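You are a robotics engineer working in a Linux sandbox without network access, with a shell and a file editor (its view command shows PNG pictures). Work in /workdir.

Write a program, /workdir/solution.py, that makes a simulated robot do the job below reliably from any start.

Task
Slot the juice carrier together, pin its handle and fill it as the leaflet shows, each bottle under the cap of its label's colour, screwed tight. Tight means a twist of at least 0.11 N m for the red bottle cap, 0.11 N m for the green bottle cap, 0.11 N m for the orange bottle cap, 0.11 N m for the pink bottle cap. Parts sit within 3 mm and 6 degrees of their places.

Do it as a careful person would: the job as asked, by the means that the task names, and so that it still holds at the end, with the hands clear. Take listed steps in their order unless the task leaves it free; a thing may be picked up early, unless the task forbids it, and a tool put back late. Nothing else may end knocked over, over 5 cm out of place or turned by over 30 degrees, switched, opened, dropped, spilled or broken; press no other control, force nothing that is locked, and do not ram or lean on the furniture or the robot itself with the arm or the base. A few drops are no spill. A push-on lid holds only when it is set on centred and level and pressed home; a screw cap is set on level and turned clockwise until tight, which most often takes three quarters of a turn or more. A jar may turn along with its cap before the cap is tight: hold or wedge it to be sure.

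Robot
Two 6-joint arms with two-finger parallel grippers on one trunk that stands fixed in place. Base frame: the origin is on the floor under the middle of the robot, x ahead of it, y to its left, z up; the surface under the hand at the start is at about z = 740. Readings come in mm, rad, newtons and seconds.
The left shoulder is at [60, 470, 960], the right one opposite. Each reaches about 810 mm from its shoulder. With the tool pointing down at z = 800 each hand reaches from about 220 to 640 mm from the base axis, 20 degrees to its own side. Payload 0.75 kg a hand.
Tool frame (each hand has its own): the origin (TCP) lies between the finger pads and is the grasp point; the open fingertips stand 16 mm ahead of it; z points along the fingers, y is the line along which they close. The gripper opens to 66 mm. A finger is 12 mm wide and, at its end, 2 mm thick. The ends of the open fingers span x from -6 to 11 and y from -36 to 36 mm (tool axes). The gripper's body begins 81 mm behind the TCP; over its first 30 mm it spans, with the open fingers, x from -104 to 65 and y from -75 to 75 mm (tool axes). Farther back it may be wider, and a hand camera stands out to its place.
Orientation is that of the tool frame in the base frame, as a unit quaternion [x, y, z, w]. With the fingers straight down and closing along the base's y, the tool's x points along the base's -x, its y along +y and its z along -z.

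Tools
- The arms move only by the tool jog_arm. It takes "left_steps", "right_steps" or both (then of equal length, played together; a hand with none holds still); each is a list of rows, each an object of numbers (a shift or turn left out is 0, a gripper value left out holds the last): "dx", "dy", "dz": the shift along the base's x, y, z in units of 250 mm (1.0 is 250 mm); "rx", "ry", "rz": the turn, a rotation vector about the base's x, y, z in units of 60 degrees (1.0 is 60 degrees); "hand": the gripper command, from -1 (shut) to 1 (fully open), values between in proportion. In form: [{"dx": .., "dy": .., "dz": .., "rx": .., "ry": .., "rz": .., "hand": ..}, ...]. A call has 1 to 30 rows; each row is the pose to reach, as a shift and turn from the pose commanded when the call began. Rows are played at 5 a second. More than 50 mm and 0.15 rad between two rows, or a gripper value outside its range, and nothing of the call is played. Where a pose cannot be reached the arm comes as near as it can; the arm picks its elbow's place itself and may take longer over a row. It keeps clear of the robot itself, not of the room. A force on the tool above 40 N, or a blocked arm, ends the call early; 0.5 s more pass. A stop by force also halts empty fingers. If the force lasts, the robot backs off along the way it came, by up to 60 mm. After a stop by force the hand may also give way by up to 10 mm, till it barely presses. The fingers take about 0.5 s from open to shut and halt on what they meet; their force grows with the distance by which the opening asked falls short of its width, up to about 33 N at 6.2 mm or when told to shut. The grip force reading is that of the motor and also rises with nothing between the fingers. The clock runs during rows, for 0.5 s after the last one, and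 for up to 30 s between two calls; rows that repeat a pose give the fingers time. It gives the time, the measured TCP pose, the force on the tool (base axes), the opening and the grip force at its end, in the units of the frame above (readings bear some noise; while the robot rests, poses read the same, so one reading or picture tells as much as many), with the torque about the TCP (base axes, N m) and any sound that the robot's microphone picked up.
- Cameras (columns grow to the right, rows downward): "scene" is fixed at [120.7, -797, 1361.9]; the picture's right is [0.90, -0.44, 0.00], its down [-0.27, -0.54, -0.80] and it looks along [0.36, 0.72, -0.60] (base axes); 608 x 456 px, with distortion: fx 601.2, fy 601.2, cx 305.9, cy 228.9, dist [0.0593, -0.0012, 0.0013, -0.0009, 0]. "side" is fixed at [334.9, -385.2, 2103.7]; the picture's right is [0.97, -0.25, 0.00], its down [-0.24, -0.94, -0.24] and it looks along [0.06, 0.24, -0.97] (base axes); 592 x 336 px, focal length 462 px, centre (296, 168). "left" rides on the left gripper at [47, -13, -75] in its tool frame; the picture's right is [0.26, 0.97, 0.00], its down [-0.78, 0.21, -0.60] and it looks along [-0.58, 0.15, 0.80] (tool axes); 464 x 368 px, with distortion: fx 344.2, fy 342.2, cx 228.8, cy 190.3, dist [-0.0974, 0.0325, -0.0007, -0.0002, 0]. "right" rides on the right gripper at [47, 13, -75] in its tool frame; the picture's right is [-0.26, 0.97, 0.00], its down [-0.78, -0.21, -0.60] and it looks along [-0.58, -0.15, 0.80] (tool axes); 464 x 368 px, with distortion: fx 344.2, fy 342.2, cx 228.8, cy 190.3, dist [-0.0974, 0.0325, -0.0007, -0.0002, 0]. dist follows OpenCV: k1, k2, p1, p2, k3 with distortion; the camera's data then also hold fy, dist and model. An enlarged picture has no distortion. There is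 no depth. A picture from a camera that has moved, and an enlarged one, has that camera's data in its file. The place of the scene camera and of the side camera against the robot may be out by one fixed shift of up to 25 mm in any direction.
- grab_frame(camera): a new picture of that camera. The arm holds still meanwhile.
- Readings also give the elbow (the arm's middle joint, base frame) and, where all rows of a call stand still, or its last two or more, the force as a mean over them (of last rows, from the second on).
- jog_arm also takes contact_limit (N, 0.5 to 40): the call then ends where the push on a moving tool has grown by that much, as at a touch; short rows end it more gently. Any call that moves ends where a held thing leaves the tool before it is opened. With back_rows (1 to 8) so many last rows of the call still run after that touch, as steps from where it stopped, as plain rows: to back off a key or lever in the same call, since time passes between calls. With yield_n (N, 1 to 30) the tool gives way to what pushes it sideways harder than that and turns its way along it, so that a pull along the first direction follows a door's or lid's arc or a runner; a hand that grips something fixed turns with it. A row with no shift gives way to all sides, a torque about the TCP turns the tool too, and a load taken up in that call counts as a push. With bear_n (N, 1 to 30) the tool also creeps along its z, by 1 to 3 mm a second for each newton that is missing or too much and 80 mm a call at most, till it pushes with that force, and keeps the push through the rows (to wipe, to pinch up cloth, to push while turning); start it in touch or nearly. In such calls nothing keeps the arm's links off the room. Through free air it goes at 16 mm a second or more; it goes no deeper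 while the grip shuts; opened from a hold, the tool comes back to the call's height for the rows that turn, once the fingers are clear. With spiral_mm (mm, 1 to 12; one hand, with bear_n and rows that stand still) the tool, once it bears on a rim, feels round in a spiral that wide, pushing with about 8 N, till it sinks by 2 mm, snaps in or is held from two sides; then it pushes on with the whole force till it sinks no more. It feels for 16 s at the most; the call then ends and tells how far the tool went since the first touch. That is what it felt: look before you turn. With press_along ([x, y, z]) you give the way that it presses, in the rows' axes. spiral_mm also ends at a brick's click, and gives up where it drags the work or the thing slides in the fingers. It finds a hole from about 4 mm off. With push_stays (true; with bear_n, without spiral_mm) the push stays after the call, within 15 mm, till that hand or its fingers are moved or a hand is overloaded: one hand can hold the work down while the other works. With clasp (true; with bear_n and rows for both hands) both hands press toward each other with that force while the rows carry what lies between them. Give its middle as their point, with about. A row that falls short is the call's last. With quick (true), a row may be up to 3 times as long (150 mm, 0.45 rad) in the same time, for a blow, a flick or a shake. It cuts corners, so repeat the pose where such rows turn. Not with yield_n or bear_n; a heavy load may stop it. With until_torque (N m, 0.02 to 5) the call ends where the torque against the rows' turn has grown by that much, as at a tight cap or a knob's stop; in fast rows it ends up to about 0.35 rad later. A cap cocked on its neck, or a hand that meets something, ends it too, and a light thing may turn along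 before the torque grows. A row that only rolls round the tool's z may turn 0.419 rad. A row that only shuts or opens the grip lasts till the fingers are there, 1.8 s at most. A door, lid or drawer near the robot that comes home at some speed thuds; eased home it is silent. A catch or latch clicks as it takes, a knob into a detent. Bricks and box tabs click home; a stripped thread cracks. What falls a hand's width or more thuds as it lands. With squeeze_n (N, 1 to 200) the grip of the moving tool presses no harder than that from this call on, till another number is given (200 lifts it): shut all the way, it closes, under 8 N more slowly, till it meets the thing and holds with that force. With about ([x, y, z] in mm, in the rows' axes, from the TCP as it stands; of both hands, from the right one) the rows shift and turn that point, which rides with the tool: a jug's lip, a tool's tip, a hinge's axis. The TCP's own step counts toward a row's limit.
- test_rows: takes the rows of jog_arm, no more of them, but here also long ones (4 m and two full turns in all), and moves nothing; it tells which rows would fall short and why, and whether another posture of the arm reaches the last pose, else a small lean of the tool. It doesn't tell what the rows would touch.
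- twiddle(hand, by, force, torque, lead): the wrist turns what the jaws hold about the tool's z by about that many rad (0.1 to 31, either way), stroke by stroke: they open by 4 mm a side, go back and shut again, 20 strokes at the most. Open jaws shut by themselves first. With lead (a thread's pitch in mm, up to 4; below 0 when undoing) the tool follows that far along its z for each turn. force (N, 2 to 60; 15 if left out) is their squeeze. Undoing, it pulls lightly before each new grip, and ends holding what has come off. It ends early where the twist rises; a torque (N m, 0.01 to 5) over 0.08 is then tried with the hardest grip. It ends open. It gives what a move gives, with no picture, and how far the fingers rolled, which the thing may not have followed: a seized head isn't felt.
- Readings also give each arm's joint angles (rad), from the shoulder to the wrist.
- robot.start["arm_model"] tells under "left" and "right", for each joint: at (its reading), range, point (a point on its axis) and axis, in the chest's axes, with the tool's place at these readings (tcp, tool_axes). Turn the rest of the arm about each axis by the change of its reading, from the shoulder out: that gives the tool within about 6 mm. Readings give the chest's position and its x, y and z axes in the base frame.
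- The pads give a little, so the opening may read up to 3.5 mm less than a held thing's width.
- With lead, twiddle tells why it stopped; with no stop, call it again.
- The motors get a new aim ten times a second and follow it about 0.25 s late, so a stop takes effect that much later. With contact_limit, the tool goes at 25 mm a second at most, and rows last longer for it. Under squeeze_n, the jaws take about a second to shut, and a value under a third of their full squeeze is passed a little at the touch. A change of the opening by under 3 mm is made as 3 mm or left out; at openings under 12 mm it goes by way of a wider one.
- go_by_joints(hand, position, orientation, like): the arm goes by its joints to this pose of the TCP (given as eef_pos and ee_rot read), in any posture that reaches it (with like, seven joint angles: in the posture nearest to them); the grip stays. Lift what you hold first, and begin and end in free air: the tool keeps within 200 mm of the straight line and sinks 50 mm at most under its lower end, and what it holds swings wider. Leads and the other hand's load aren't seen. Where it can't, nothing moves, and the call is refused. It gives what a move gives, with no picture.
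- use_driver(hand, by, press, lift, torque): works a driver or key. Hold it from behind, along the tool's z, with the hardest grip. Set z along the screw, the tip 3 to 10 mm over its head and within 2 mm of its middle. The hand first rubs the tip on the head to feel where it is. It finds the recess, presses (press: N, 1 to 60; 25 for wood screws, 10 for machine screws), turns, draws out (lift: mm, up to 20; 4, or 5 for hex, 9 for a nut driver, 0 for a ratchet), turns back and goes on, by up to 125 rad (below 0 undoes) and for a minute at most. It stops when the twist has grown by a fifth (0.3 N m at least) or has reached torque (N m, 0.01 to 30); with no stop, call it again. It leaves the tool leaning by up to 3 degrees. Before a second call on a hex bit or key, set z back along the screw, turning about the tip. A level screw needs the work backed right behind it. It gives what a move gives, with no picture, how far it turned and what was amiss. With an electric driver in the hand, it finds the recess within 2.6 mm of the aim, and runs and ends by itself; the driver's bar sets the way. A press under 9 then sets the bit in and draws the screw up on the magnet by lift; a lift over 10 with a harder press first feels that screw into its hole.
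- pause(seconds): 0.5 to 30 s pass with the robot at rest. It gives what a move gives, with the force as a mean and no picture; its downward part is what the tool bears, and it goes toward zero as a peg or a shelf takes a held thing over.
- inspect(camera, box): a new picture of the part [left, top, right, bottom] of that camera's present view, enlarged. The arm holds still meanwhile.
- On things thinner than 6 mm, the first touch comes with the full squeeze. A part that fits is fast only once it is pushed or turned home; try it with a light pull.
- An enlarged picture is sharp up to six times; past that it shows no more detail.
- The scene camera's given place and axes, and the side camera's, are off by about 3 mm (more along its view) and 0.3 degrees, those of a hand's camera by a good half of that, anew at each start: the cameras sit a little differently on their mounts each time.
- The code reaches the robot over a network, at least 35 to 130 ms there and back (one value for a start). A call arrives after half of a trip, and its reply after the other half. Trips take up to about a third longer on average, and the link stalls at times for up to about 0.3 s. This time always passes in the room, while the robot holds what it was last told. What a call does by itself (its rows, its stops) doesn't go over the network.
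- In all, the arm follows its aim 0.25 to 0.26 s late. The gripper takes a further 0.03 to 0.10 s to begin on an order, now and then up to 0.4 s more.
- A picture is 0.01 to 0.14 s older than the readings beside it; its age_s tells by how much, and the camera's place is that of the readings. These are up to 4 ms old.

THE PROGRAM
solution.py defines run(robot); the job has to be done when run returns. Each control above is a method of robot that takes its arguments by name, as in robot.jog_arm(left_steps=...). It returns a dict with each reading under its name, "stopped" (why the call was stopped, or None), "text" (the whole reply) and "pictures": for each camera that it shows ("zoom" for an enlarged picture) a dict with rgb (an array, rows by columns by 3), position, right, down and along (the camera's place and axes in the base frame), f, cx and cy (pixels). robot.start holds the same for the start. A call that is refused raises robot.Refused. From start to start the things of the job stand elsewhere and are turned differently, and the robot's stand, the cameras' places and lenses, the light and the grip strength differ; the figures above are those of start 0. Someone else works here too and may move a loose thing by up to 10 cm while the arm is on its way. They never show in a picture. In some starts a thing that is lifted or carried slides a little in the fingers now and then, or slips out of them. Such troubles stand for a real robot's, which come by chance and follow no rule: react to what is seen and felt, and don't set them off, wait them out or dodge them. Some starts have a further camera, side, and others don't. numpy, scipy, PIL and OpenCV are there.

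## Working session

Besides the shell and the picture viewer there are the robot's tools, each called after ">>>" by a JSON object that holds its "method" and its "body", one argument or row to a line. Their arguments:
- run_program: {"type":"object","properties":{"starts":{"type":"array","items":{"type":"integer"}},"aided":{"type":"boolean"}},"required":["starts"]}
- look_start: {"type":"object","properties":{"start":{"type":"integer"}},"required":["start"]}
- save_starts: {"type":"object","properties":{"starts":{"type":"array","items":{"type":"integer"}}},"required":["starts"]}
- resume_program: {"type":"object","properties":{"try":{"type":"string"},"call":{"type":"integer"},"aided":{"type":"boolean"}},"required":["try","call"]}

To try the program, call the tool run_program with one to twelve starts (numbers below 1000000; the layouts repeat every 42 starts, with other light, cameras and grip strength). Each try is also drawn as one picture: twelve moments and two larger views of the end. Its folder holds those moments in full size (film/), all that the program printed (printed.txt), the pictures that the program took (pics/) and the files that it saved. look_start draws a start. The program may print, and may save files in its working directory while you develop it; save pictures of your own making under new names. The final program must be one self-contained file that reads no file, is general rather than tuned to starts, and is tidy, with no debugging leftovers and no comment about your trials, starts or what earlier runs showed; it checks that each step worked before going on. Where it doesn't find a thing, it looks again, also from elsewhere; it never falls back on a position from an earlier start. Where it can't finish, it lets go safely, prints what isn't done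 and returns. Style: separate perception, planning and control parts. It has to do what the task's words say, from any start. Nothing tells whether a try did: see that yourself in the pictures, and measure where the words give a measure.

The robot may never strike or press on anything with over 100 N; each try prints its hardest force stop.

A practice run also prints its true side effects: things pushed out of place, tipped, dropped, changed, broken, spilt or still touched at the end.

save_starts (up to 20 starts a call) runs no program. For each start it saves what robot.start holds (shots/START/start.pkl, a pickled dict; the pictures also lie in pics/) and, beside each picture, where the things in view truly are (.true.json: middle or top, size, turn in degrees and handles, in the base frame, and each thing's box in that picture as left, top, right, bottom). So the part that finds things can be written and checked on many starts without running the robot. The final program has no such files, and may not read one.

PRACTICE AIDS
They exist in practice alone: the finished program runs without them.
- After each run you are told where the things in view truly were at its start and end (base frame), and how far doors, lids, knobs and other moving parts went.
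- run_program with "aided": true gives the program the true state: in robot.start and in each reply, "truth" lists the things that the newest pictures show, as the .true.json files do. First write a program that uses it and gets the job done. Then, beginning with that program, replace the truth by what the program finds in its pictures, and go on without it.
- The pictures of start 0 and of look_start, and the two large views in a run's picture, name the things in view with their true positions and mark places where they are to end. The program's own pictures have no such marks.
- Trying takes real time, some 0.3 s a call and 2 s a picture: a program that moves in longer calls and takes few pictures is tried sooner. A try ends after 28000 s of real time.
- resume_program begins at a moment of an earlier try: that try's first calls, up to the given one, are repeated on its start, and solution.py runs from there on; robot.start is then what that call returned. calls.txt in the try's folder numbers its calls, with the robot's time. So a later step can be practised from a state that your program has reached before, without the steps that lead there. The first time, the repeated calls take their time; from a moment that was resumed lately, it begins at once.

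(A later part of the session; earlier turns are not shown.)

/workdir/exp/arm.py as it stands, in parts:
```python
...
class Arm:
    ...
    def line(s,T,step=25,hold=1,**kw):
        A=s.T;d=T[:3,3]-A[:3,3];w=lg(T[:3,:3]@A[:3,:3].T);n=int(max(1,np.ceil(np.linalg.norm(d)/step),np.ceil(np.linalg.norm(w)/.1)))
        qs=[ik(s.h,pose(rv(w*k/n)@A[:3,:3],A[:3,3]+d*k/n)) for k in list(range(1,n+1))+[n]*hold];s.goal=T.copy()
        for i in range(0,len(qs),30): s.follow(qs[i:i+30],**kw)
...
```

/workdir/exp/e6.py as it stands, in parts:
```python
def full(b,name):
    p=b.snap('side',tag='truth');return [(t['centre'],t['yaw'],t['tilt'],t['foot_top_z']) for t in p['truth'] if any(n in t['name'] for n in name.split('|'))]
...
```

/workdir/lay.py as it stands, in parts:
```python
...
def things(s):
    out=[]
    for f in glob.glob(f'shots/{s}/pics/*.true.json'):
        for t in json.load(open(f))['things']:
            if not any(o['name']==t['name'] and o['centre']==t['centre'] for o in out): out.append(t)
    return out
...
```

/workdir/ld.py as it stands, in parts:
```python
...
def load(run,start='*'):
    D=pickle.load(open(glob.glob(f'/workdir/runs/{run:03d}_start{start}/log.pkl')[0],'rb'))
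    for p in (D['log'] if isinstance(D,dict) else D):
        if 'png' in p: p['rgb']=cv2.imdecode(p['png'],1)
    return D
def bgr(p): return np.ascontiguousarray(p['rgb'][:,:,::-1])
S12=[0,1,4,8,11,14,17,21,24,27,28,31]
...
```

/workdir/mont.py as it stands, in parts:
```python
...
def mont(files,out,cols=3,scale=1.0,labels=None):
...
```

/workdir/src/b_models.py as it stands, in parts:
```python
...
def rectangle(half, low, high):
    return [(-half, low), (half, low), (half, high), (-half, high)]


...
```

```bash
cd /workdir && cat exp/arm.py exp/base.py exp/c1.py dbg.py ld.py t6.py mont.py out.sh lay.py
```

```text
np.set_printoptions(precision=1,suppress=True,linewidth=200)
X,Y,Z=np.eye(3)
def frames(h,q):
    s=SG[h];A=Rz(s*q[0]);S=np.array([60,-470*s,960.]);E=S+A@Ry(q[1])@[59.55,0,300];F=A@Ry(q[1]+q[2]);W=E+F@[0,0,300.];G=F@Rz(s*q[3]);R=G@Ry(q[4])@Rz(s*q[5])
    return [S,S,E,W,W,W],[s*Z,A[:,1],A[:,1],s*F[:,2],G[:,1],s*R[:,2]],R
def grav(h,q):
    P,A,R=frames(h,q);ms=[(1,.79,P[1]+(P[2]-P[1])*.7),(2,.32,P[2]+(P[3]-P[2])*.35),(3,.41,P[2]+(P[3]-P[2])*.85),(4,.115,P[3]+R[:,2]*40),(5,.7,P[3]+R[:,2]*110+R[:,0]*-10)]
    return np.array([sum(m*9.81*np.cross(c-P[j],-Z)@A[j]/1000 for k,m,c in ms if k>=j) for j in range(6)])
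def jac(h,q):
    P,A,R=frames(h,q);p=P[3]+R[:,2]*199.8;return np.array([np.r_[np.cross(A[j],p-P[j]),A[j]] for j in range(6)]).T
def fuse(r,h):
    q=q6(r,h);T=fk(h,q);E=rd(r,h);e=np.r_[E[:3,3]-T[:3,3],lg(E[:3,:3]@T[:3,:3].T)];w=1/np.array([.12]*3+[.0015]*3);J=jac(h,q)*w[:,None]
    return q+np.linalg.solve(J.T@J+np.diag(1/np.array([.0006,.0006,.0006,.0007,.0007,.0007])**2),J.T@(e*w))
SAG=np.array([0,2.6,2.2,11,8,0])*1e-3;W0=np.array([1.5,0,0,2.5,3,3])*1e-3;W1=np.array([0,1.8,1.7,2,2,0])*1e-3;SOFT=np.array([4,5.8,5.8,24,13,40])*1e-3
def err(A,B): return np.r_[A[:3,3]-B[:3,3],np.degrees(lg(A[:3,:3]@B[:3,:3].T))]
class Arm:
    def __init__(s,bot,h,offs):
        s.b=bot;s.h=h;s.offs=np.array(offs);s.res=np.zeros((2,6));s.dir=np.zeros(6);s.push=np.zeros(3);s.resync()
    @property
    def q(s): return fuse(s.b.r,s.h)+s.offs
    @property
    def T(s): return fk(s.h,s.q)
    def tau(s):
        P,A,R=frames(s.h,s.q);F=np.array(s.b.r[s.h+'_ft_force']);M=np.array(s.b.r[s.h+'_moment']);return np.array([A[j]@(np.cross((P[3]-P[j])/1000,F) if j<3 else M) for j in range(6)])
    def resync(s):
        s.b.cmd[s.h]=rd(s.b.r,s.h);s.c=s.q;s.hid=(grav(s.h,s.q)*1e-3*[0,2,2,10,8,0]+s.tau()*SOFT*[0,1,1,0,0,0]);s.dir[:]=0;s.goal=s.T
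    def lead(s,q,d):
        g=grav(s.h,q);return s.hid-SAG*g+d*(W0+W1*np.abs(g))+np.where(d>0,s.res[1],np.where(d<0,s.res[0],s.res.mean(0)))
    def joints(s,T):
        q=ik(s.h,T);s.hid=np.zeros(6);s.c=q+s.lead(q,np.zeros(6));s.b.joints(s.h,fk(s.h,s.c-s.offs));s.dir[:]=0;s.goal=T.copy()
    def rows(s,qs,hand=None):
        C=s.b.cmd[s.h];rows=[];at=s.q;c=s.c.copy();d=s.dir.copy()
        for q in qs:
            mv=np.abs(q-at)>np.array([.0006,.0007,.0008,.0015,.0015,.003]);d=np.where(mv,np.sign(q-at),d);at=np.where(mv,q,at);c=np.where(mv,q+s.lead(q,d),c)
            T=fk(s.h,c+SOFT*(jac(s.h,q)[:3].T@s.push/1000)-s.offs);v=np.r_[(T[:3,3]-C[:3,3])/250,lg(T[:3,:3]@C[:3,:3].T)/np.radians(60)];row=dict(zip(('dx','dy','dz','rx','ry','rz'),map(float,v)))
            if hand is not None: row['hand']=hand
            rows.append(row)
        return rows,c,d,T
    def follow(s,qs,hand=None,learn=True,**kw):
        q0=s.q;rows,c,d,T=s.rows(qs,hand)
        s.b.r=s.b.robot.jog_arm(**{s.h+'_steps':rows},**kw);s.b.cmd[s.h]=T;s.c=c;s.dir=d
        if 'commanded pose is now' in s.b.r['text']: print('   STOP',s.b.r['stopped']);s.resync();return
        if learn and not s.push.any():
            q=s.q;e=(c-q)-s.lead(q,d);moved=(q-q0)*d>.0015;k=(d>0).astype(int)
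            for j in range(6):
                if moved[j] or e[j]*d[j]>0: s.res[k[j],j]+=e[j]*(.7 if moved[j] else 1)
    def line(s,T,step=25,hold=1,**kw):
        A=s.T;d=T[:3,3]-A[:3,3];w=lg(T[:3,:3]@A[:3,:3].T);n=int(max(1,np.ceil(np.linalg.norm(d)/step),np.ceil(np.linalg.norm(w)/.1)))
        qs=[ik(s.h,pose(rv(w*k/n)@A[:3,:3],A[:3,3]+d*k/n)) for k in list(range(1,n+1))+[n]*hold];s.goal=T.copy()
        for i in range(0,len(qs),30): s.follow(qs[i:i+30],**kw)
    def settle(s,T,tol=.5,n=6,log=False):
        for k in range(n):
            e=err(s.T,T)
            if log: print('    settle',k,e,(s.q-ik(s.h,T))*1e3)
            if np.linalg.norm(e[:3])<tol and np.linalg.norm(e[3:])<.4: break
            s.line(T)
    def up(s,dz,**kw): s.line(pose(np.eye(3),[0,0,dz])@s.goal,**kw)
    def grip(s,v,n=3,**kw): s.b.grip(s.h,v,n,**kw)
    def show(s,t=''):
        r=s.b.r;h=s.h;print(t,r['time_s'],s.T[:3,3],'err',err(s.T,s.goal),'F',r[h+'_ft_force'],'M',r[h+'_moment'],'w',r[h+'_gripper_width'],r[h+'_gripper_force'],[l for l in r['text'].split('\n') if not l.startswith(('left_','right_','chest','time_s','left joints','right joints','stops so'))])
def truth(b,name=None,cam='scene'):
    p=b.snap(cam,tag='truth');return [(t['name'],t['centre'],t['yaw'],t['tilt']) for t in p['truth'] if name is None or any(n in t['name'] for n in name.split('|'))]
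def zoom(b,cam,P,half,tag='z'):
    p=b.snap(cam,tag='pre');d=np.array(P)-p['position'];z=d@p['along'];u=p['cx']+p['f']*(d@p['right'])/z;v=p['cy']+p['f']*(d@p['down'])/z;k=p['f']*half/z;H,W=p['rgb'].shape[:2]
    return b.snap(cam,[max(0,u-k),max(0,v-k*.78),min(W,u+k),min(H,v+k*.78)],tag)
def flat(x,y,yaw,z=740.): return pose(Rz(yaw),[x,y,z])
def tr(x,y,z): return pose(np.eye(3),[x,y,z])
OFFS={'left':np.array([.51,.7,-.73,.52,-1.5,2.1])*.01,'right':np.array([-.18,.3,.3,-1.9,1.87,1.37])*.01}
import numpy as np, pickle, time
from scipy.spatial.transform import Rotation as Rot
def Rz(a):
    c,s=np.cos(a),np.sin(a);return np.array([[c,-s,0],[s,c,0],[0,0,1.]])
def Ry(a):
    c,s=np.cos(a),np.sin(a);return np.array([[c,0,s],[0,1,0],[-s,0,c]])
def Rx(a):
    c,s=np.cos(a),np.sin(a);return np.array([[1,0,0],[0,c,-s],[0,s,c]])
def pose(R,p):
    T=np.eye(4);T[:3,:3]=R;T[:3,3]=p;return T
def inv(T):
    return pose(T[:3,:3].T,-T[:3,:3].T@T[:3,3])
def rv(v): return Rot.from_rotvec(v).as_matrix()
def lg(R): return Rot.from_matrix(R).as_rotvec()
DOWN=np.diag([-1.,1,-1])
SG={'left':-1,'right':1}
LO=np.array([-3.05433,-1.81514,0.03491,-3.05433,-1.8326,-3.05433]);HI=np.array([3.05433,1.22173,3.10669,3.05433,2.19911,3.05433])
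def fk(h,q):
    s=SG[h];A=Rz(s*q[0]);W=np.array([60,-470*s,960.])+A@(Ry(q[1])@[59.55,0,300]+Ry(q[1]+q[2])@[0,0,300.])
    R=A@Ry(q[1]+q[2])@Rz(s*q[3])@Ry(q[4])@Rz(s*q[5]);return pose(R,W+R[:,2]*199.8)
def ik(h,T):
    s=SG[h];W=T[:3,3]-T[:3,2]*199.8-np.array([60,-470*s,960.]);az=np.arctan2(W[1],W[0]);r=np.hypot(W[0],W[1]);d=np.linalg.norm(W)
    a=np.hypot(59.55,300);b=300.
    if d>a+b-1: return None
    up=np.arctan2(r,W[2])-np.arccos((a*a+d*d-b*b)/(2*a*d));fo=np.arctan2(r,W[2])+np.arccos((b*b+d*d-a*a)/(2*b*d))
    q2=up-np.arctan2(59.55,300);M=(Rz(az)@Ry(fo)).T@T[:3,:3]
    q=np.array([s*az,q2,fo-q2,s*np.arctan2(M[1,2],M[0,2]),np.arccos(M[2,2]),s*np.arctan2(M[2,1],-M[2,0])])
    return q if np.all(q>LO+.03) and np.all(q<HI-.03) else None
def q6(r,h): return np.array(r[h+'_joint angles'])[[0,1,3,4,5,6]]
def rd(r,h): return pose(Rot.from_quat(r[h+'_ee_rot']).as_matrix(),r[h+'_eef_pos'])
def mount(h):
    s=SG[h];rt=np.array([-.2564*s,.9666,0]);al=np.array([-.5762,-.1531*s,.8028]);al/=np.linalg.norm(al);rt-=al*(rt@al);rt/=np.linalg.norm(rt)
    return pose(np.c_[rt,np.cross(al,rt),al],[47,12.6*s,-76.55])
class Bot:
    def __init__(s,robot):
        s.robot=robot;s.r=robot.start;s.cmd={h:rd(s.r,h) for h in SG};s.log=[]
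    def joints(s,h,T):
        q=ik(h,T)
        s.r=s.robot.go_by_joints(hand=h,position=list(map(float,T[:3,3])),orientation=list(map(float,Rot.from_matrix(T[:3,:3]).as_quat())),like=[float(x) for x in np.insert(q,2,0)]);s.cmd[h]=T.copy()
    def line(s,h,T,step=30,hold=0,hand=None,rstep=.14,**kw):
        C=s.cmd[h];d=T[:3,3]-C[:3,3];w=lg(T[:3,:3]@C[:3,:3].T)
        n=int(max(1,np.ceil(np.linalg.norm(d)/step),np.ceil(np.linalg.norm(w)/rstep)))
        rows=[]
        for k in list(range(1,n+1))+[n]*hold:
            v=np.r_[d/250,w/np.radians(60)]*k/n;row=dict(zip(('dx','dy','dz','rx','ry','rz'),map(float,v)))
            if hand is not None: row['hand']=hand
            rows.append(row)
        s.r=s.robot.jog_arm(**{h+'_steps':rows},**kw);s.cmd[h]=T.copy()
        if s.r['stopped']: print('stopped',s.r['stopped'])
        return s.r
    def shift(s,h,d,**kw):
        T=s.cmd[h].copy();T[:3,3]+=d;return s.line(h,T,**kw)
    def grip(s,h,v,n=4,**kw): return s.line(h,s.cmd[h],hold=n-1,hand=v,**kw)
    def snap(s,cam,box=None,tag=''):
        r=s.robot.grab_frame(camera=cam) if box is None else s.robot.inspect(camera=cam,box=[int(b) for b in box])
        p=dict(r['pictures'][cam if box is None else 'zoom']);p.update(cam=cam,tag=tag,r={k:v for k,v in s.r.items() if k not in('pictures','text','arm_model')},cmd={h:s.cmd[h].copy() for h in SG},truth=r.get('truth'))
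        s.log.append(p);return p
    def save(s): pickle.dump(s.log,open('log.pkl','wb'))
    def show(s,h,t=''):
        r=s.r;print(t,r['time_s'],r[h+'_eef_pos'],'err',(rd(r,h)[:3,3]-s.cmd[h][:3,3]).round(1),np.degrees(lg(rd(r,h)[:3,:3]@s.cmd[h][:3,:3].T)).round(1),'F',r[h+'_ft_force'],'M',r[h+'_moment'],'w',r[h+'_gripper_width'],r[h+'_gripper_force'],r['stopped'],[l for l in r['text'].split('\n') if not l.startswith(('left_','right_','chest','time_s','left joints','right joints'))])
import pickle
def run(robot):
    rng=np.random.default_rng(1);log=[];moves=[]
    st={'r':robot.start}
    cmd={h:CHAINS[h].tool(CHAINS[h].joints_read(robot.start,h)) for h in SIDES}
    def keep(r): return {k:v for k,v in r.items() if k not in('pictures','arm_model')}
    def joints(h,T):
        q=CHAINS[h].solve(T);st['r']=robot.go_by_joints(hand=h,position=T[:3,3].tolist(),orientation=Rotation.from_matrix(T[:3,:3]).as_quat().tolist(),like=np.insert(q,2,0).tolist());cmd[h]=T;moves.append((h,'j',[q],keep(st['r'])))
    def path(h,q1,step=45,hold=0):
        c=CHAINS[h];q0=c.solve(cmd[h],0,0)
        for n in range(1,200):
            Ts=[c.tool(q0+(q1-q0)*k/n) for k in range(n+1)]
            if all(gap(a,b)<step and np.linalg.norm(rotvec(a[:3,:3]@b[:3,:3].T))<.14*step/45 for a,b in zip(Ts,Ts[1:])): break
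        Ts=Ts[1:]+Ts[-1:]*hold
        for i in range(0,len(Ts),30):
            C=cmd[h];rows=[dict(zip(('dx','dy','dz','rx','ry','rz'),np.r_[(T[:3,3]-C[:3,3])/250,rotvec(T[:3,:3]@C[:3,:3].T)/(60*DEG)].tolist())) for T in Ts[i:i+30]]
            st['r']=robot.jog_arm(**{h+'_steps':rows});cmd[h]=Ts[i:i+30][-1];moves.append((h,step,[c.solve(T,0,0) for T in Ts[i:i+30]],keep(st['r'])))
            if st['r']['stopped']: print('stopped',st['r']['stopped'])
    def snap(cam,tag,box=None):
        try: r=robot.grab_frame(camera=cam) if box is None else robot.inspect(camera=cam,box=box)
        except robot.Refused as e: print(e);return
        p=dict(r['pictures'][cam if box is None else 'zoom']);p['png']=cv2.imencode('.png',p.pop('rgb'))[1];p.update(cam=cam,tag=tag,r=keep(st['r']),reply=keep(r));log.append(p);return r
    T={}
    for t in robot.start['truth']: T[t['name']]=t
    park={h:shift(230,-400*s,1040)@pointing(.4*s,.2) for h,s in SIDES.items()}
    for h in SIDES: joints(h,park[h])
    for cam in('scene','side'):
        r=snap(cam,'fixed')
        if r:
            for t in r['truth']: T[t['name']]=t
    F=np.array(T['carrier floor']['centre'])*1.;F[2]=754
    for h,s in SIDES.items():
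        c=CHAINS[h]
        for x,y,az,tilt,d in [(480,330,.1,.25,430),(600,120,.45,.35,450),(420,40,.75,.2,430),(290,120,.9,0,400)] if h=='left' else [(430,400,.0,.2,430),(620,300,.2,.35,450),(560,100,.5,.3,450),(400,100,.8,.15,430),(290,200,.8,0,400)]:
            path(h,c.solve(c.looking_at(np.array([x,-s*y,750.]),az*s,tilt,d)));snap(h,'survey')
        az0=np.arctan2(*(F-c.shoulder)[1::-1]);C=[]
        while len(C)<150:
            G=c.looking_at(F,az0+rng.uniform(-1,1),rng.uniform(-.2,.8),rng.uniform(260,440),rng.uniform(-.8,.8));q=c.solve(G,15,.2)
            if q is not None and q[4]>.35 and abs(q[3])<1.4 and G[2,3]>930: C.append(q)
        pick=[C[0]]
        while len(pick)<9: pick.append(max(C,key=lambda q:min(np.linalg.norm((q-p)*[2,2,1.5,1,1,.5]) for p in pick)))
        while pick:
            q0=c.solve(cmd[h],0,0);k=int(np.argmin([np.abs(q-q0).max() for q in pick]));path(h,pick.pop(k));snap(h,'calib')
        for k in range(3):
            path(h,c.solve(shift([(330,-s*100,960),(430,-s*130,970),(300,-s*250,950)][k])@pointing(s*(.9,.3,1.5)[k],(0,.5,.3)[k])))
            for d in[(0,0,-20),(0,0,-3),(3,0,0),(0,6,0),(0,-8,0),(-8,0,0),(0,0,12)]: path(h,c.solve(shift(d)@cmd[h]),step=8)
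        path(h,c.solve(park[h]))
    pickle.dump(dict(log=log,moves=moves,truth=robot.start['truth']),open('log.pkl','wb'))
from ld import *
from c_vision import *
def mkview(p,cal):
    h=p['cam'];v=View(p,h,CHAINS[h].joints_read(p['r'],h) if h in SIDES else None);v.T=cal.camera_pose(v);v.p=p
    if h in SIDES: v.blockers=[f.moved(CHAINS[h].tool(v.joints+cal.offsets(h))).grown(1.5) for f in fingers(p['r'][h+'_gripper_width'])]
    return v
def repose(v,cal):
    T=cal.camera_pose(v);v.blockers=[b.moved(T@inv(v.T)) for b in v.blockers];v.T=T
def draw(v,items,k=2,im=None,col=(0,255,0),others=(),gamma=1):
    if im is None: im=cv2.resize(np.ascontiguousarray(v.rgb[:,:,::-1]),None,fx=k,fy=k,interpolation=cv2.INTER_CUBIC);im=(255*(im/255)**gamma).astype(np.uint8)
    for sh,T in items:
        m=v.marks(sh,T,others)
        for u in v.pixels(apply(T,m[:,:3])): cv2.circle(im,tuple(np.round((u+.5)*k-.5).astype(int)),0 if k<2 else 1,col,-1)
    return im
def truths(D):
    out=[]
    for t in list(D['truth'])+[t for p in D['log'] for t in p['reply'].get('truth',[])]:
        if not any(o['name']==t['name'] and o['centre']==t['centre'] for o in out): out.append(t)
    return out
import pickle,sys,cv2,glob,numpy as np
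sys.path[:0]=['/workdir/src']
from mont import mont
def load(run,start='*'):
    D=pickle.load(open(glob.glob(f'/workdir/runs/{run:03d}_start{start}/log.pkl')[0],'rb'))
    for p in (D['log'] if isinstance(D,dict) else D):
        if 'png' in p: p['rgb']=cv2.imdecode(p['png'],1)
    return D
def bgr(p): return np.ascontiguousarray(p['rgb'][:,:,::-1])
S12=[0,1,4,8,11,14,17,21,24,27,28,31]
np.set_printoptions(precision=1,suppress=True,linewidth=200)
from dbg import *
import time
out={}
for s in S12:
    t0=time.time();D=load(12,s);tr=truths(D);F=[t for t in tr if 'floor' in t['name']][0];cal=Calibration();cal.places.append(np.r_[F['centre'][:2],F['yaw']*DEG]);ms=[];sh=SHAPES['floor']
    for p in [p for p in D['log'] if p['tag']=='calib']+[p for p in D['log'] if p['tag']=='fixed']:
        v=mkview(p,cal);n=sum(x[0].camera==v.camera for x in cal.sightings);T=flat(*cal.places[-1])
        if n<3: T=seek([v],sh,T,[steps(36,4),steps(36,4),0,0,0,steps(.06,.03)])
        T=seek([v],sh,T,[steps(6,1.5),steps(6,1.5),steps(4,4),0,0,steps(.03,.015)])
        f=Fit(sh,T,spread(10,3));v.doubt=spread(0,0);align([v],[f],reach=4);ms.append(f.match)
        if f.match>.4: cal.add(v,f);m=cal.solve()
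    print(s,'%.0fs'%(time.time()-t0),cal.places[0]-np.r_[F['centre'][:2],F['yaw']*DEG],'match',(np.array(ms)*100).astype(int),'\n    miss',np.round(m,1),'\n    L',cal.values['left']*([1e3]*6+[1]*3+[1e3]*3),'R',cal.values['right']*([1e3]*6+[1]*3+[1e3]*3),cal.values['scene'][:3])
    out[s]=cal
    for x in cal.sightings: x[0].image=x[0]._directions=x[0].rgb=x[0].p=None;x[0].blockers=[]
pickle.dump(out,open('cal12.pkl','wb'))
import sys,cv2,numpy as np
def mont(files,out,cols=3,scale=1.0,labels=None):
    ims=[cv2.imread(f) if isinstance(f,str) else f for f in files]
    ims=[cv2.resize(i,None,fx=scale,fy=scale,interpolation=cv2.INTER_AREA if scale<1 else cv2.INTER_CUBIC) if scale!=1 else i for i in ims]
    h=max(i.shape[0] for i in ims);w=max(i.shape[1] for i in ims)
    rows=(len(ims)+cols-1)//cols
    M=np.zeros((rows*h,cols*w,3),np.uint8)
    for k,i in enumerate(ims):
        r,c=divmod(k,cols);M[r*h:r*h+i.shape[0],c*w:c*w+i.shape[1]]=i
        l=labels[k] if labels else (files[k][-28:] if isinstance(files[k],str) else '')
        cv2.putText(M,l,(c*w+3,r*h+12),0,0.4,(0,255,255),1)
    cv2.imwrite(out,M)
if __name__=='__main__':
    mont(sys.argv[4:],sys.argv[1],int(sys.argv[2]),float(sys.argv[3]))
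#!/bin/bash
cat $(ls -d /workdir/runs/*/ | tail -1)printed.txt | cut -c1-${1:-220}
import json,glob,pickle
def things(s):
    out=[]
    for f in glob.glob(f'shots/{s}/pics/*.true.json'):
        for t in json.load(open(f))['things']:
            if not any(o['name']==t['name'] and o['centre']==t['centre'] for o in out): out.append(t)
    return out
if __name__=='__main__':
  for s in range(32):
    T=things(s); st=pickle.load(open(f'shots/{s}/start.pkl','rb')); st.update(st.get('pictures',{}))
    print(s,'side' in st, st['scene']['position'],st['scene']['rgb'].shape,st['scene']['f'],st['left']['rgb'].shape,st['left']['f'],st['left_eef_pos'],st['right_eef_pos'])
    print('   ',' | '.join(f"{t['name'].split()[0][:4]}{t['name'].split()[-1][0]} {t['centre'][0]:.0f},{t['centre'][1]:.0f}"+(f",{t['centre'][2]:.0f} y{t['yaw']:.0f}" if t['name'].split()[-1] in('floor','pin') or 'handle' in t['name'] else '') for t in sorted(T,key=lambda t:t['name'].split()[::-1]) if 'side' not in t['name']))
```

View /workdir/start0/pics/000_scene.png

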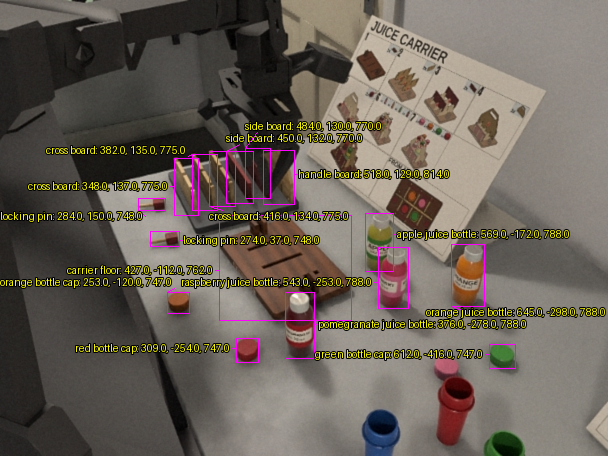

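View /workdir/start0/pics/000_side.png

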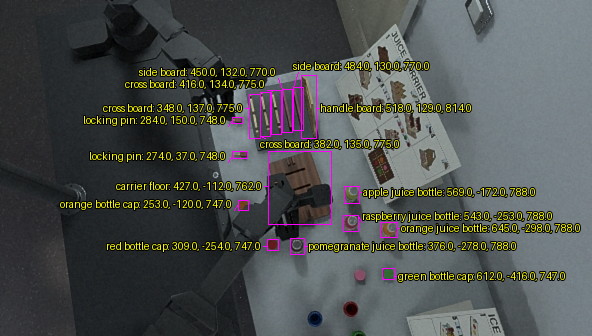

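```bash
cd /workdir && cat > lay2.py <<'E'
from lay import *
import numpy as np,cv2
from mont import mont
ims=[]
for s in range(32):
    im=np.full((300,420,3),255,np.uint8)
    P=lambda x,y:(int((450-y)*.4),int((850-x)*.4))
    for sh in(470,-470):
        for r in(600,): cv2.circle(im,P(60,sh),int(r*.4),(200,200,200),1)
    for t in things(s):
        n=t['name'];c=t['centre'];a=np.radians(t['yaw']);R=np.array([[np.cos(a),-np.sin(a)],[np.sin(a),np.cos(a)]])
        def box(w,h,col,th=1): cv2.polylines(im,[np.array([P(*(R@[i*w,j*h]+c[:2])) for i,j in[(-1,-1),(1,-1),(1,1),(-1,1)]])],True,col,th)
        col={'apple':(0,180,0),'green':(0,180,0),'orange':(0,140,255),'raspberry':(200,100,255),'pomegranate':(0,0,200),'red':(0,0,200)}.get(n.split()[0])
        if 'floor' in n: box(102,68,(30,60,120));cv2.line(im,P(*(R@[-40,-68]+c[:2])),P(*(R@[40,-68]+c[:2])),(0,0,0),3)
        elif 'handle' in n: box(96,3,(0,0,0))
        elif 'board' in n: box(63,3,(0,0,0))
        elif 'pin' in n: box(4,23,(0,0,255))
        elif 'cap' in n: cv2.circle(im,P(*c[:2]),6,col,1)
        elif 'bottle' in n: cv2.circle(im,P(*c[:2]),8,col,-1)
        else: cv2.circle(im,P(*c[:2]),3,(100,100,100),-1)
    cv2.putText(im,str(s),(5,290),0,.6,(0,0,0),2);cv2.rectangle(im,(0,0),(419,299),(0,0,0))
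    ims.append(im)
mont(ims[:16],'v/a.png',4,1,['']*16);mont(ims[16:],'v/b.png',4,1,['']*16)
E
python3 lay2.py; python3 -c "
from lay import *
for t in things(0): print({k:v for k,v in t.items() if k!='box'})" | cut -c1-260 | head -20
```

```text
{'name': 'carrier floor', 'centre': [427.0, -112.0, 762.0], 'size': [204.0, 136.0, 44.0], 'yaw': -86.0, 'tilt': 0, 'foot_top_z': [740.0, 784.0]}
{'name': 'cross board', 'centre': [348.0, 137.0, 775.0], 'size': [126.0, 6.0, 58.0], 'yaw': -93.0, 'tilt': 0, 'foot_top_z': [745.0, 804.0]}
{'name': 'cross board', 'centre': [382.0, 135.0, 775.0], 'size': [126.0, 6.0, 58.0], 'yaw': -93.0, 'tilt': 0, 'foot_top_z': [745.0, 804.0]}
{'name': 'cross board', 'centre': [416.0, 134.0, 775.0], 'size': [126.0, 6.0, 58.0], 'yaw': -93.0, 'tilt': 0, 'foot_top_z': [745.0, 804.0]}
{'name': 'side board', 'centre': [450.0, 132.0, 770.0], 'size': [126.0, 6.0, 50.0], 'yaw': -93.0, 'tilt': 0, 'foot_top_z': [745.0, 795.0]}
{'name': 'side board', 'centre': [484.0, 130.0, 770.0], 'size': [126.0, 6.0, 50.0], 'yaw': -93.0, 'tilt': 0, 'foot_top_z': [745.0, 795.0]}
{'name': 'handle board', 'centre': [518.0, 129.0, 814.0], 'size': [192.0, 6.0, 138.0], 'yaw': -93.0, 'tilt': 0, 'foot_top_z': [745.0, 883.0]}
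{'name': 'locking pin', 'centre': [284.0, 150.0, 748.0], 'size': [16.0, 47.0, 16.0], 'yaw': 75.0, 'tilt': 0, 'foot_top_z': [740.0, 756.0]}
{'name': 'locking pin', 'centre': [274.0, 37.0, 748.0], 'size': [16.0, 47.0, 16.0], 'yaw': 81.0, 'tilt': 0, 'foot_top_z': [740.0, 756.0]}
{'name': 'pomegranate juice bottle', 'centre': [376.0, -278.0, 788.0], 'size': [38.0, 38.0, 96.0], 'yaw': -139.0, 'tilt': 0, 'foot_top_z': [740.0, 835.0]}
{'name': 'apple juice bottle', 'centre': [569.0, -172.0, 788.0], 'size': [38.0, 38.0, 96.0], 'yaw': -121.0, 'tilt': 0, 'foot_top_z': [740.0, 835.0]}
{'name': 'orange juice bottle', 'centre': [645.0, -298.0, 788.0], 'size': [38.0, 38.0, 96.0], 'yaw': 25.0, 'tilt': 0, 'foot_top_z': [740.0, 835.0]}
{'name': 'raspberry juice bottle', 'centre': [543.0, -253.0, 788.0], 'size': [38.0, 38.0, 96.0], 'yaw': -7.0, 'tilt': 0, 'foot_top_z': [740.0, 835.0]}
{'name': 'red bottle cap', 'centre': [309.0, -254.0, 747.0], 'size': [30.0, 30.0, 15.0], 'yaw': 153.0, 'tilt': 0, 'foot_top_z': [740.0, 755.0]}
{'name': 'green bottle cap', 'centre': [612.0, -416.0, 747.0], 'size': [30.0, 30.0, 15.0], 'yaw': 26.0, 'tilt': 0, 'foot_top_z': [740.0, 755.0]}
{'name': 'orange bottle cap', 'centre': [253.0, -120.0, 747.0], 'size': [30.0, 30.0, 15.0], 'yaw': 63.0, 'tilt': 0, 'foot_top_z': [740.0, 755.0]}
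```

View /workdir/v/a.png

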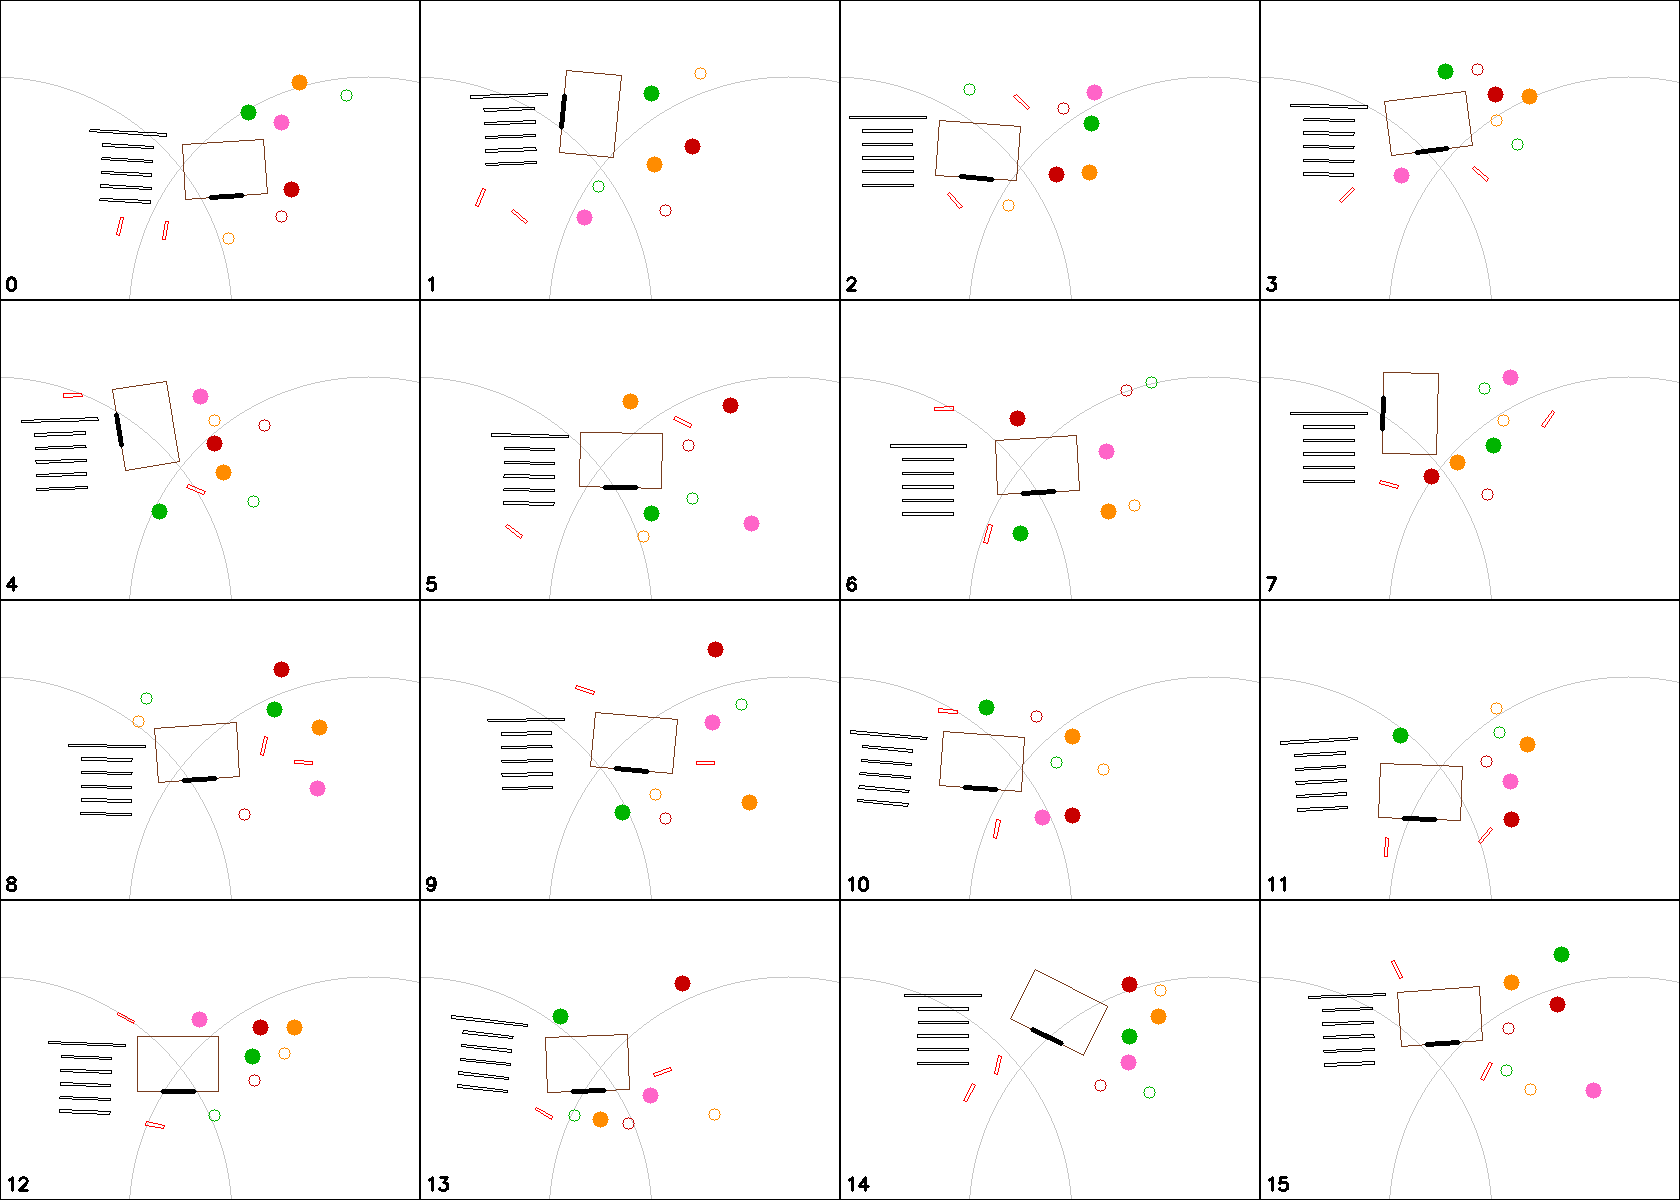

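View /workdir/v/b.png

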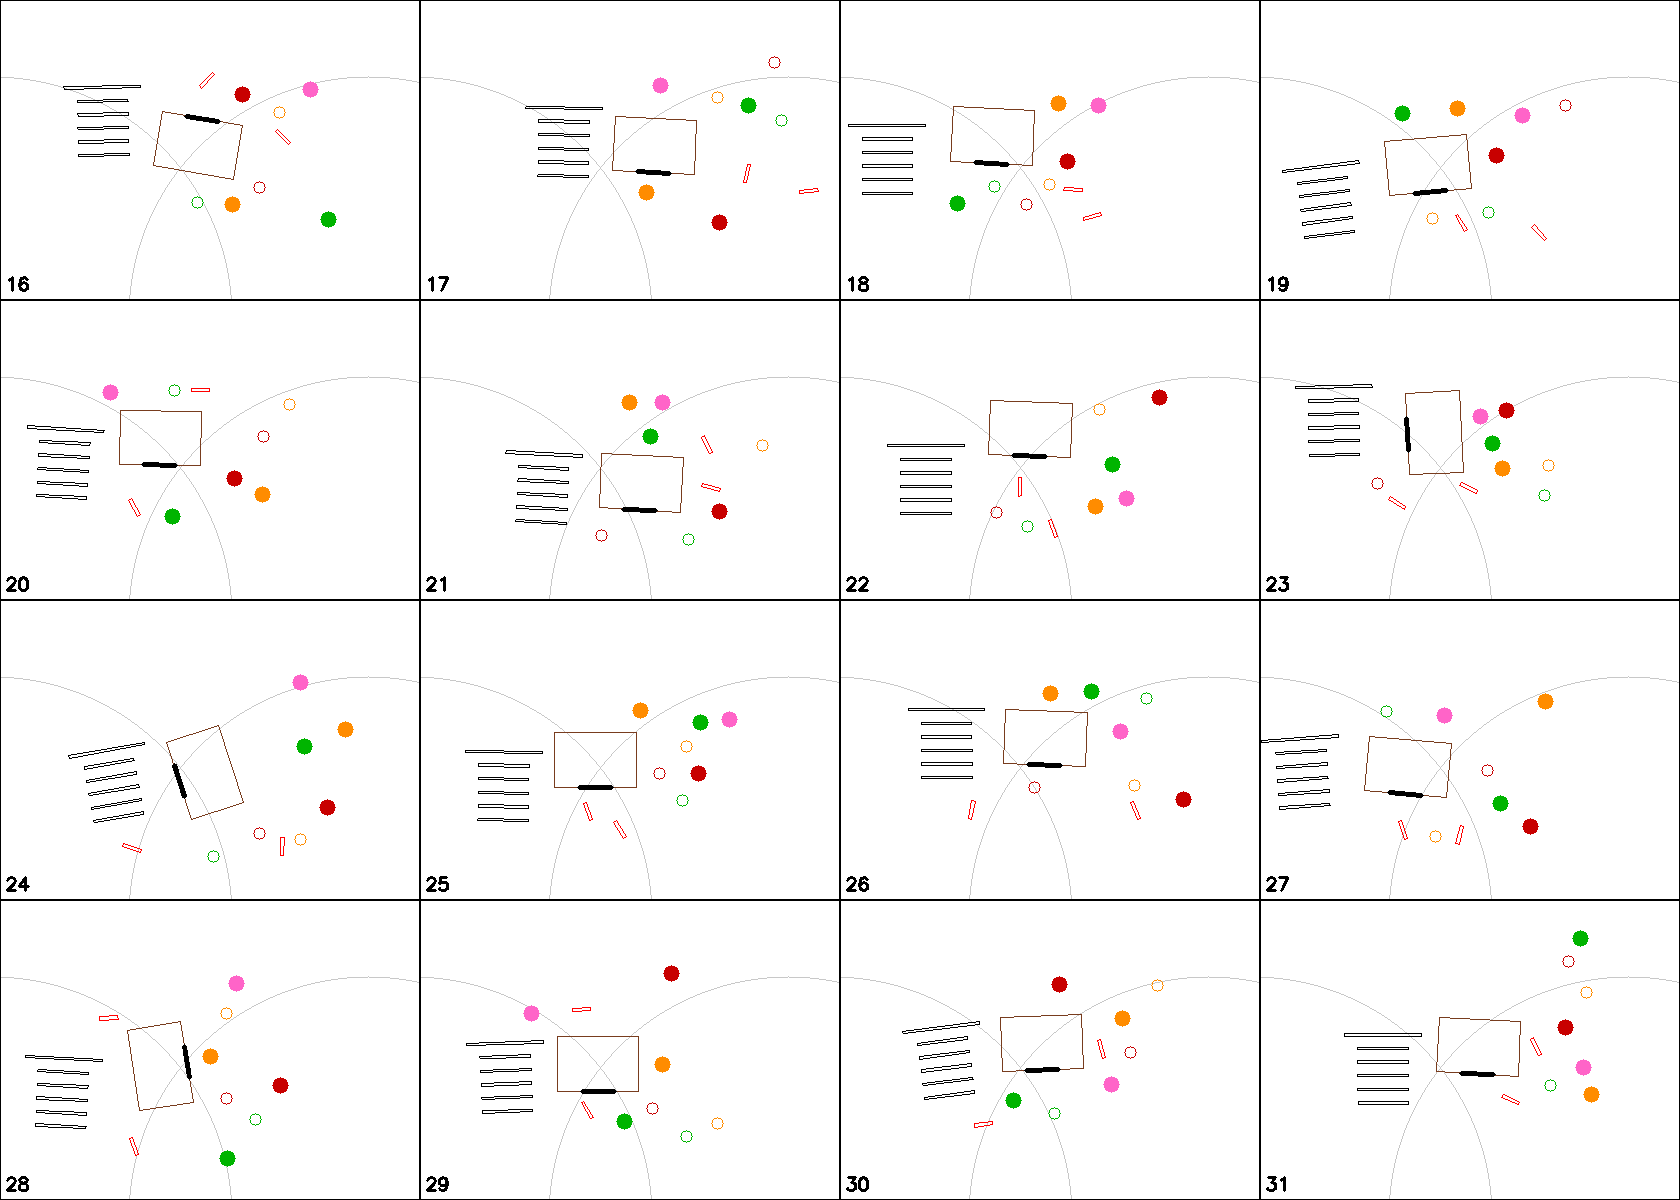

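```bash
cd /workdir && df -h . | tail -1 && ls runs/012_start0 runs/012_start0/pics | head -50 | tr '\n' ' ' && python3 -c "
from ld import *
ims=[];lab=[]
for s in S12:
    D=load(12,s)
    p=[p for p in D['log'] if p['cam']=='scene'][0];ims.append(cv2.resize(bgr(p),(520,390),interpolation=cv2.INTER_AREA));lab.append(str(s));print(s,p['position'],p['f'],p['rgb'].shape,[ (q['cam'],q['rgb'].shape,q['f']) for q in D['log'][1:3]])
mont(ims,'v/a.png',4,1,lab)"
```

```text
/dev/vda        252G  2.0G   80G   3% /
runs/012_start0: calls.txt film film.png log.pkl pics printed.txt solution.py  runs/012_start0/pics: 000_left.json 000_left.png 000_right.json 000_right.png 000_scene.json 000_scene.png 000_side.json 000_side.png 003_scene.json 003_scene.png 004_side.json 004_side.png 006_left.json 006_left.png 008_left.json 008_left.png 010_left.json 010_left.png 012_left.json 012_left.png 015_left.json 015_left.png 017_left.json 017_left.png 019_left.json 019_left.png 021_left.json 021_left.png 024_left.json 024_left.png 026_left.json 026_left.png 028_left.json 028_left.png 031_left.json 031_left.png 033_left.json 033_left.png 065_right.json 065_right.png 0 [ 120.7 -797.  1361.9] 601.2 (456, 608, 3) [('side', (336, 592, 3), 461.6), ('left', (368, 464, 3), 344.2)]
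1 [ 238.4  659.5 1527.4] 514.3 (456, 608, 3) [('side', (336, 592, 3), 460.6), ('left', (368, 464, 3), 344.2)]
4 [ 249.3 -549.3 1383. ] 508.6 (456, 608, 3) [('side', (336, 592, 3), 427.4), ('left', (368, 464, 3), 344.2)]
8 [ 621.   549.9 1495.7] 496.8 (456, 608, 3) [('side', (336, 592, 3), 293.9), ('left', (368, 464, 3), 344.2)]
11 [ 636.   506.4 1559.8] 439.9 (456, 608, 3) [('side', (336, 592, 3), 375.1), ('left', (368, 464, 3), 344.2)]
14 [ 395.8 -752.2 1342.8] 519.1 (456, 608, 3) [('side', (336, 592, 3), 366.6), ('left', (368, 464, 3), 344.2)]
17 [ 743.2  277.3 1591.9] 453.3 (456, 608, 3) [('side', (336, 592, 3), 461.6), ('left', (368, 464, 3), 344.2)]
21 [ 589.7 -696.3 1432.6] 499.6 (456, 608, 3) [('side', (336, 592, 3), 393.6), ('left', (368, 464, 3), 344.2)]
24 [ 702.9  296.9 1602. ] 431.9 (456, 608, 3) [('side', (336, 592, 3), 457.8), ('left', (368, 464, 3), 344.2)]
27 [ 444.  -590.4 1506.8] 487.9 (456, 608, 3) [('side', (336, 592, 3), 320.2), ('left', (368, 464, 3), 344.2)]
28 [ 674.4 -444.7 1516.3] 454.3 (456, 608, 3) [('side', (336, 592, 3), 461.6), ('left', (368, 464, 3), 344.2)]
31 [   68.9 -1424.7  1722. ] 601.2 (456, 608, 3) [('side', (336, 592, 3), 354.4), ('left', (368, 464, 3), 344.2)]
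```

View /workdir/v/a.png

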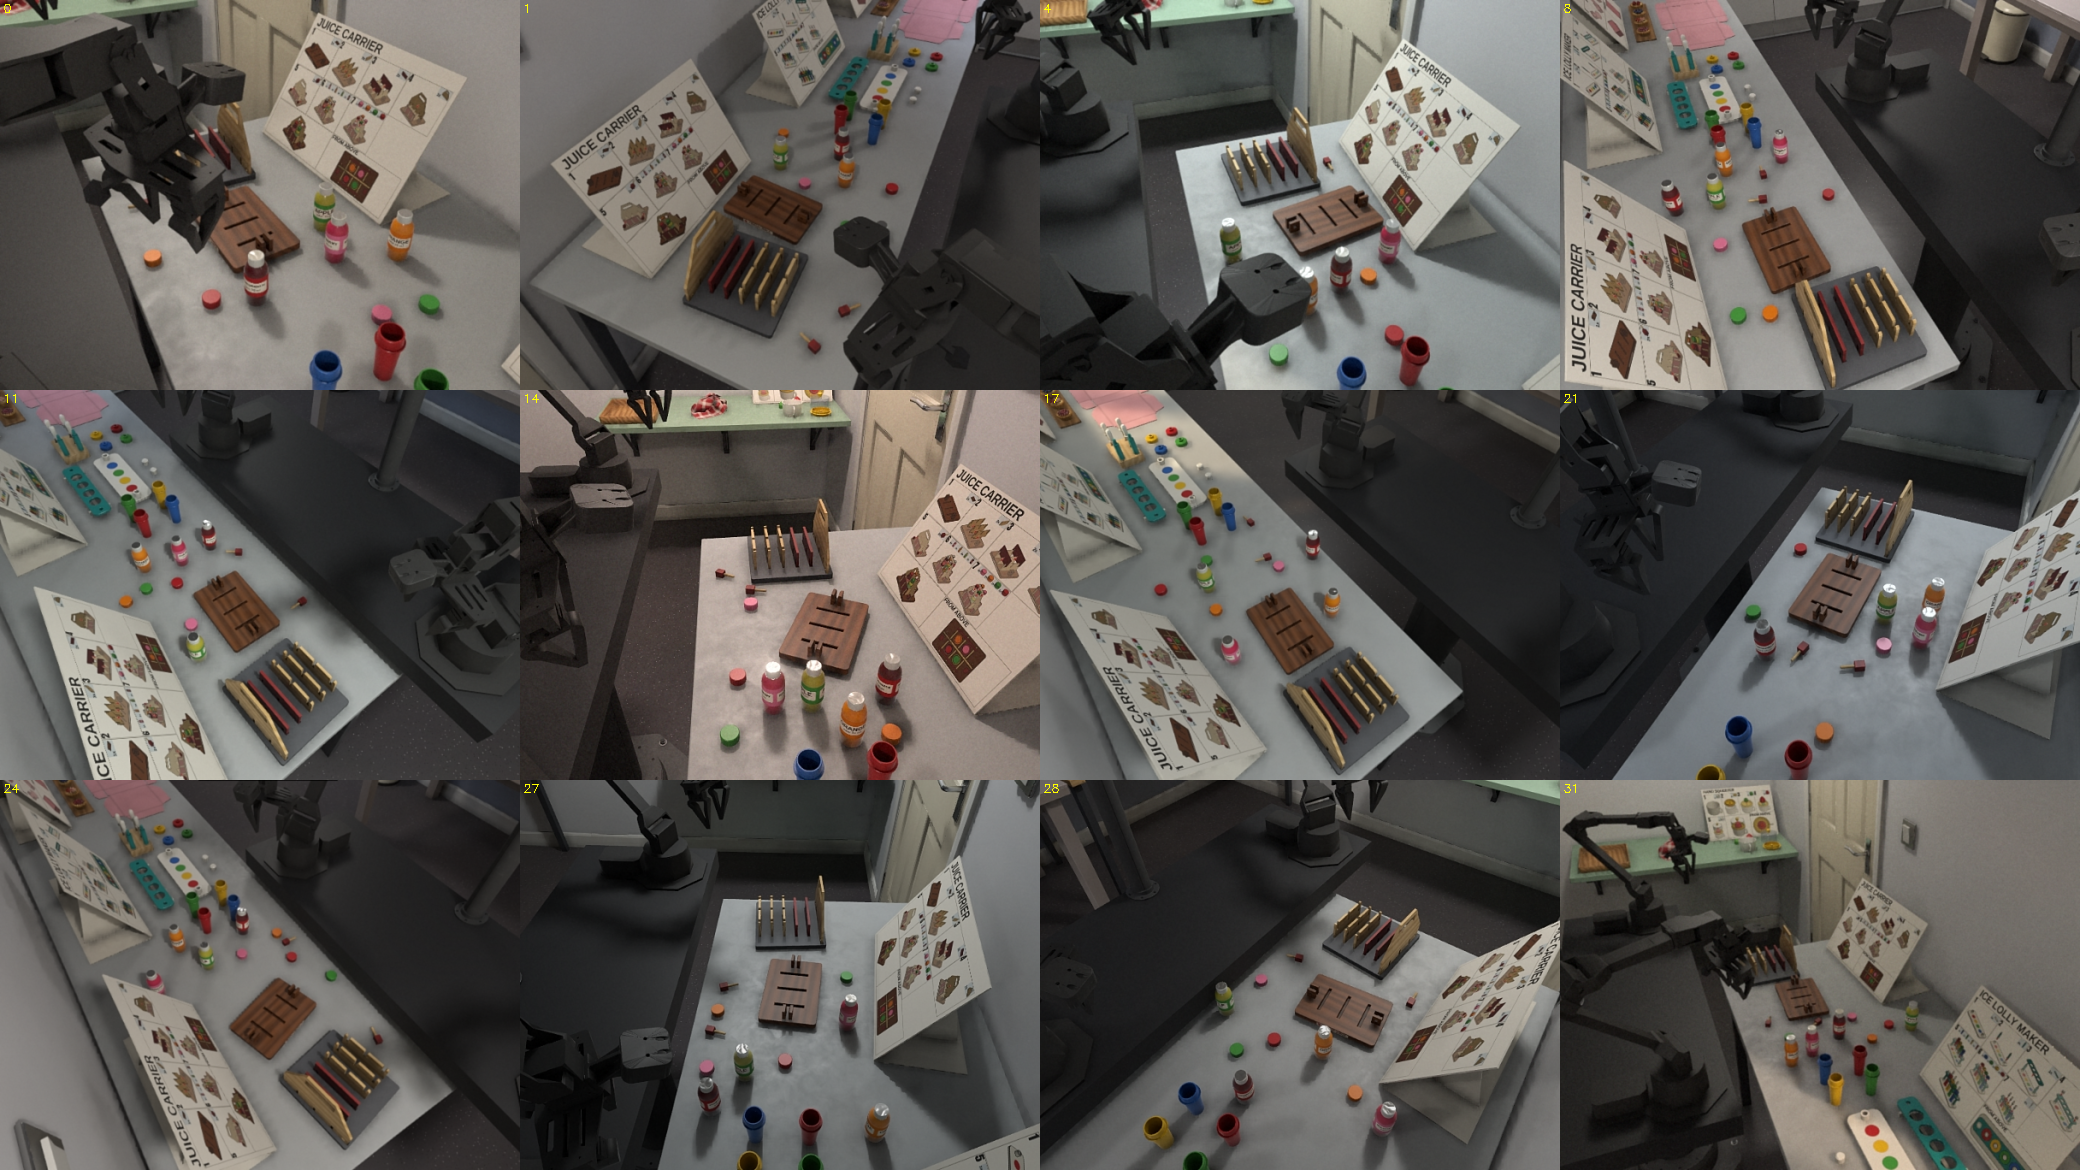

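```bash
cd /workdir && python3 -c "
from ld import *
ims=[];lab=[]
for s in (4,21):
    D=load(12,s)
    for p in D['log']:
        if p['tag']=='survey' or p['cam']=='side': ims.append(bgr(p)[:368,:464]);lab.append(str(s)+p['cam'])
mont(ims,'v/a.png',5,.85,lab)"
```

```text
(no output)
```

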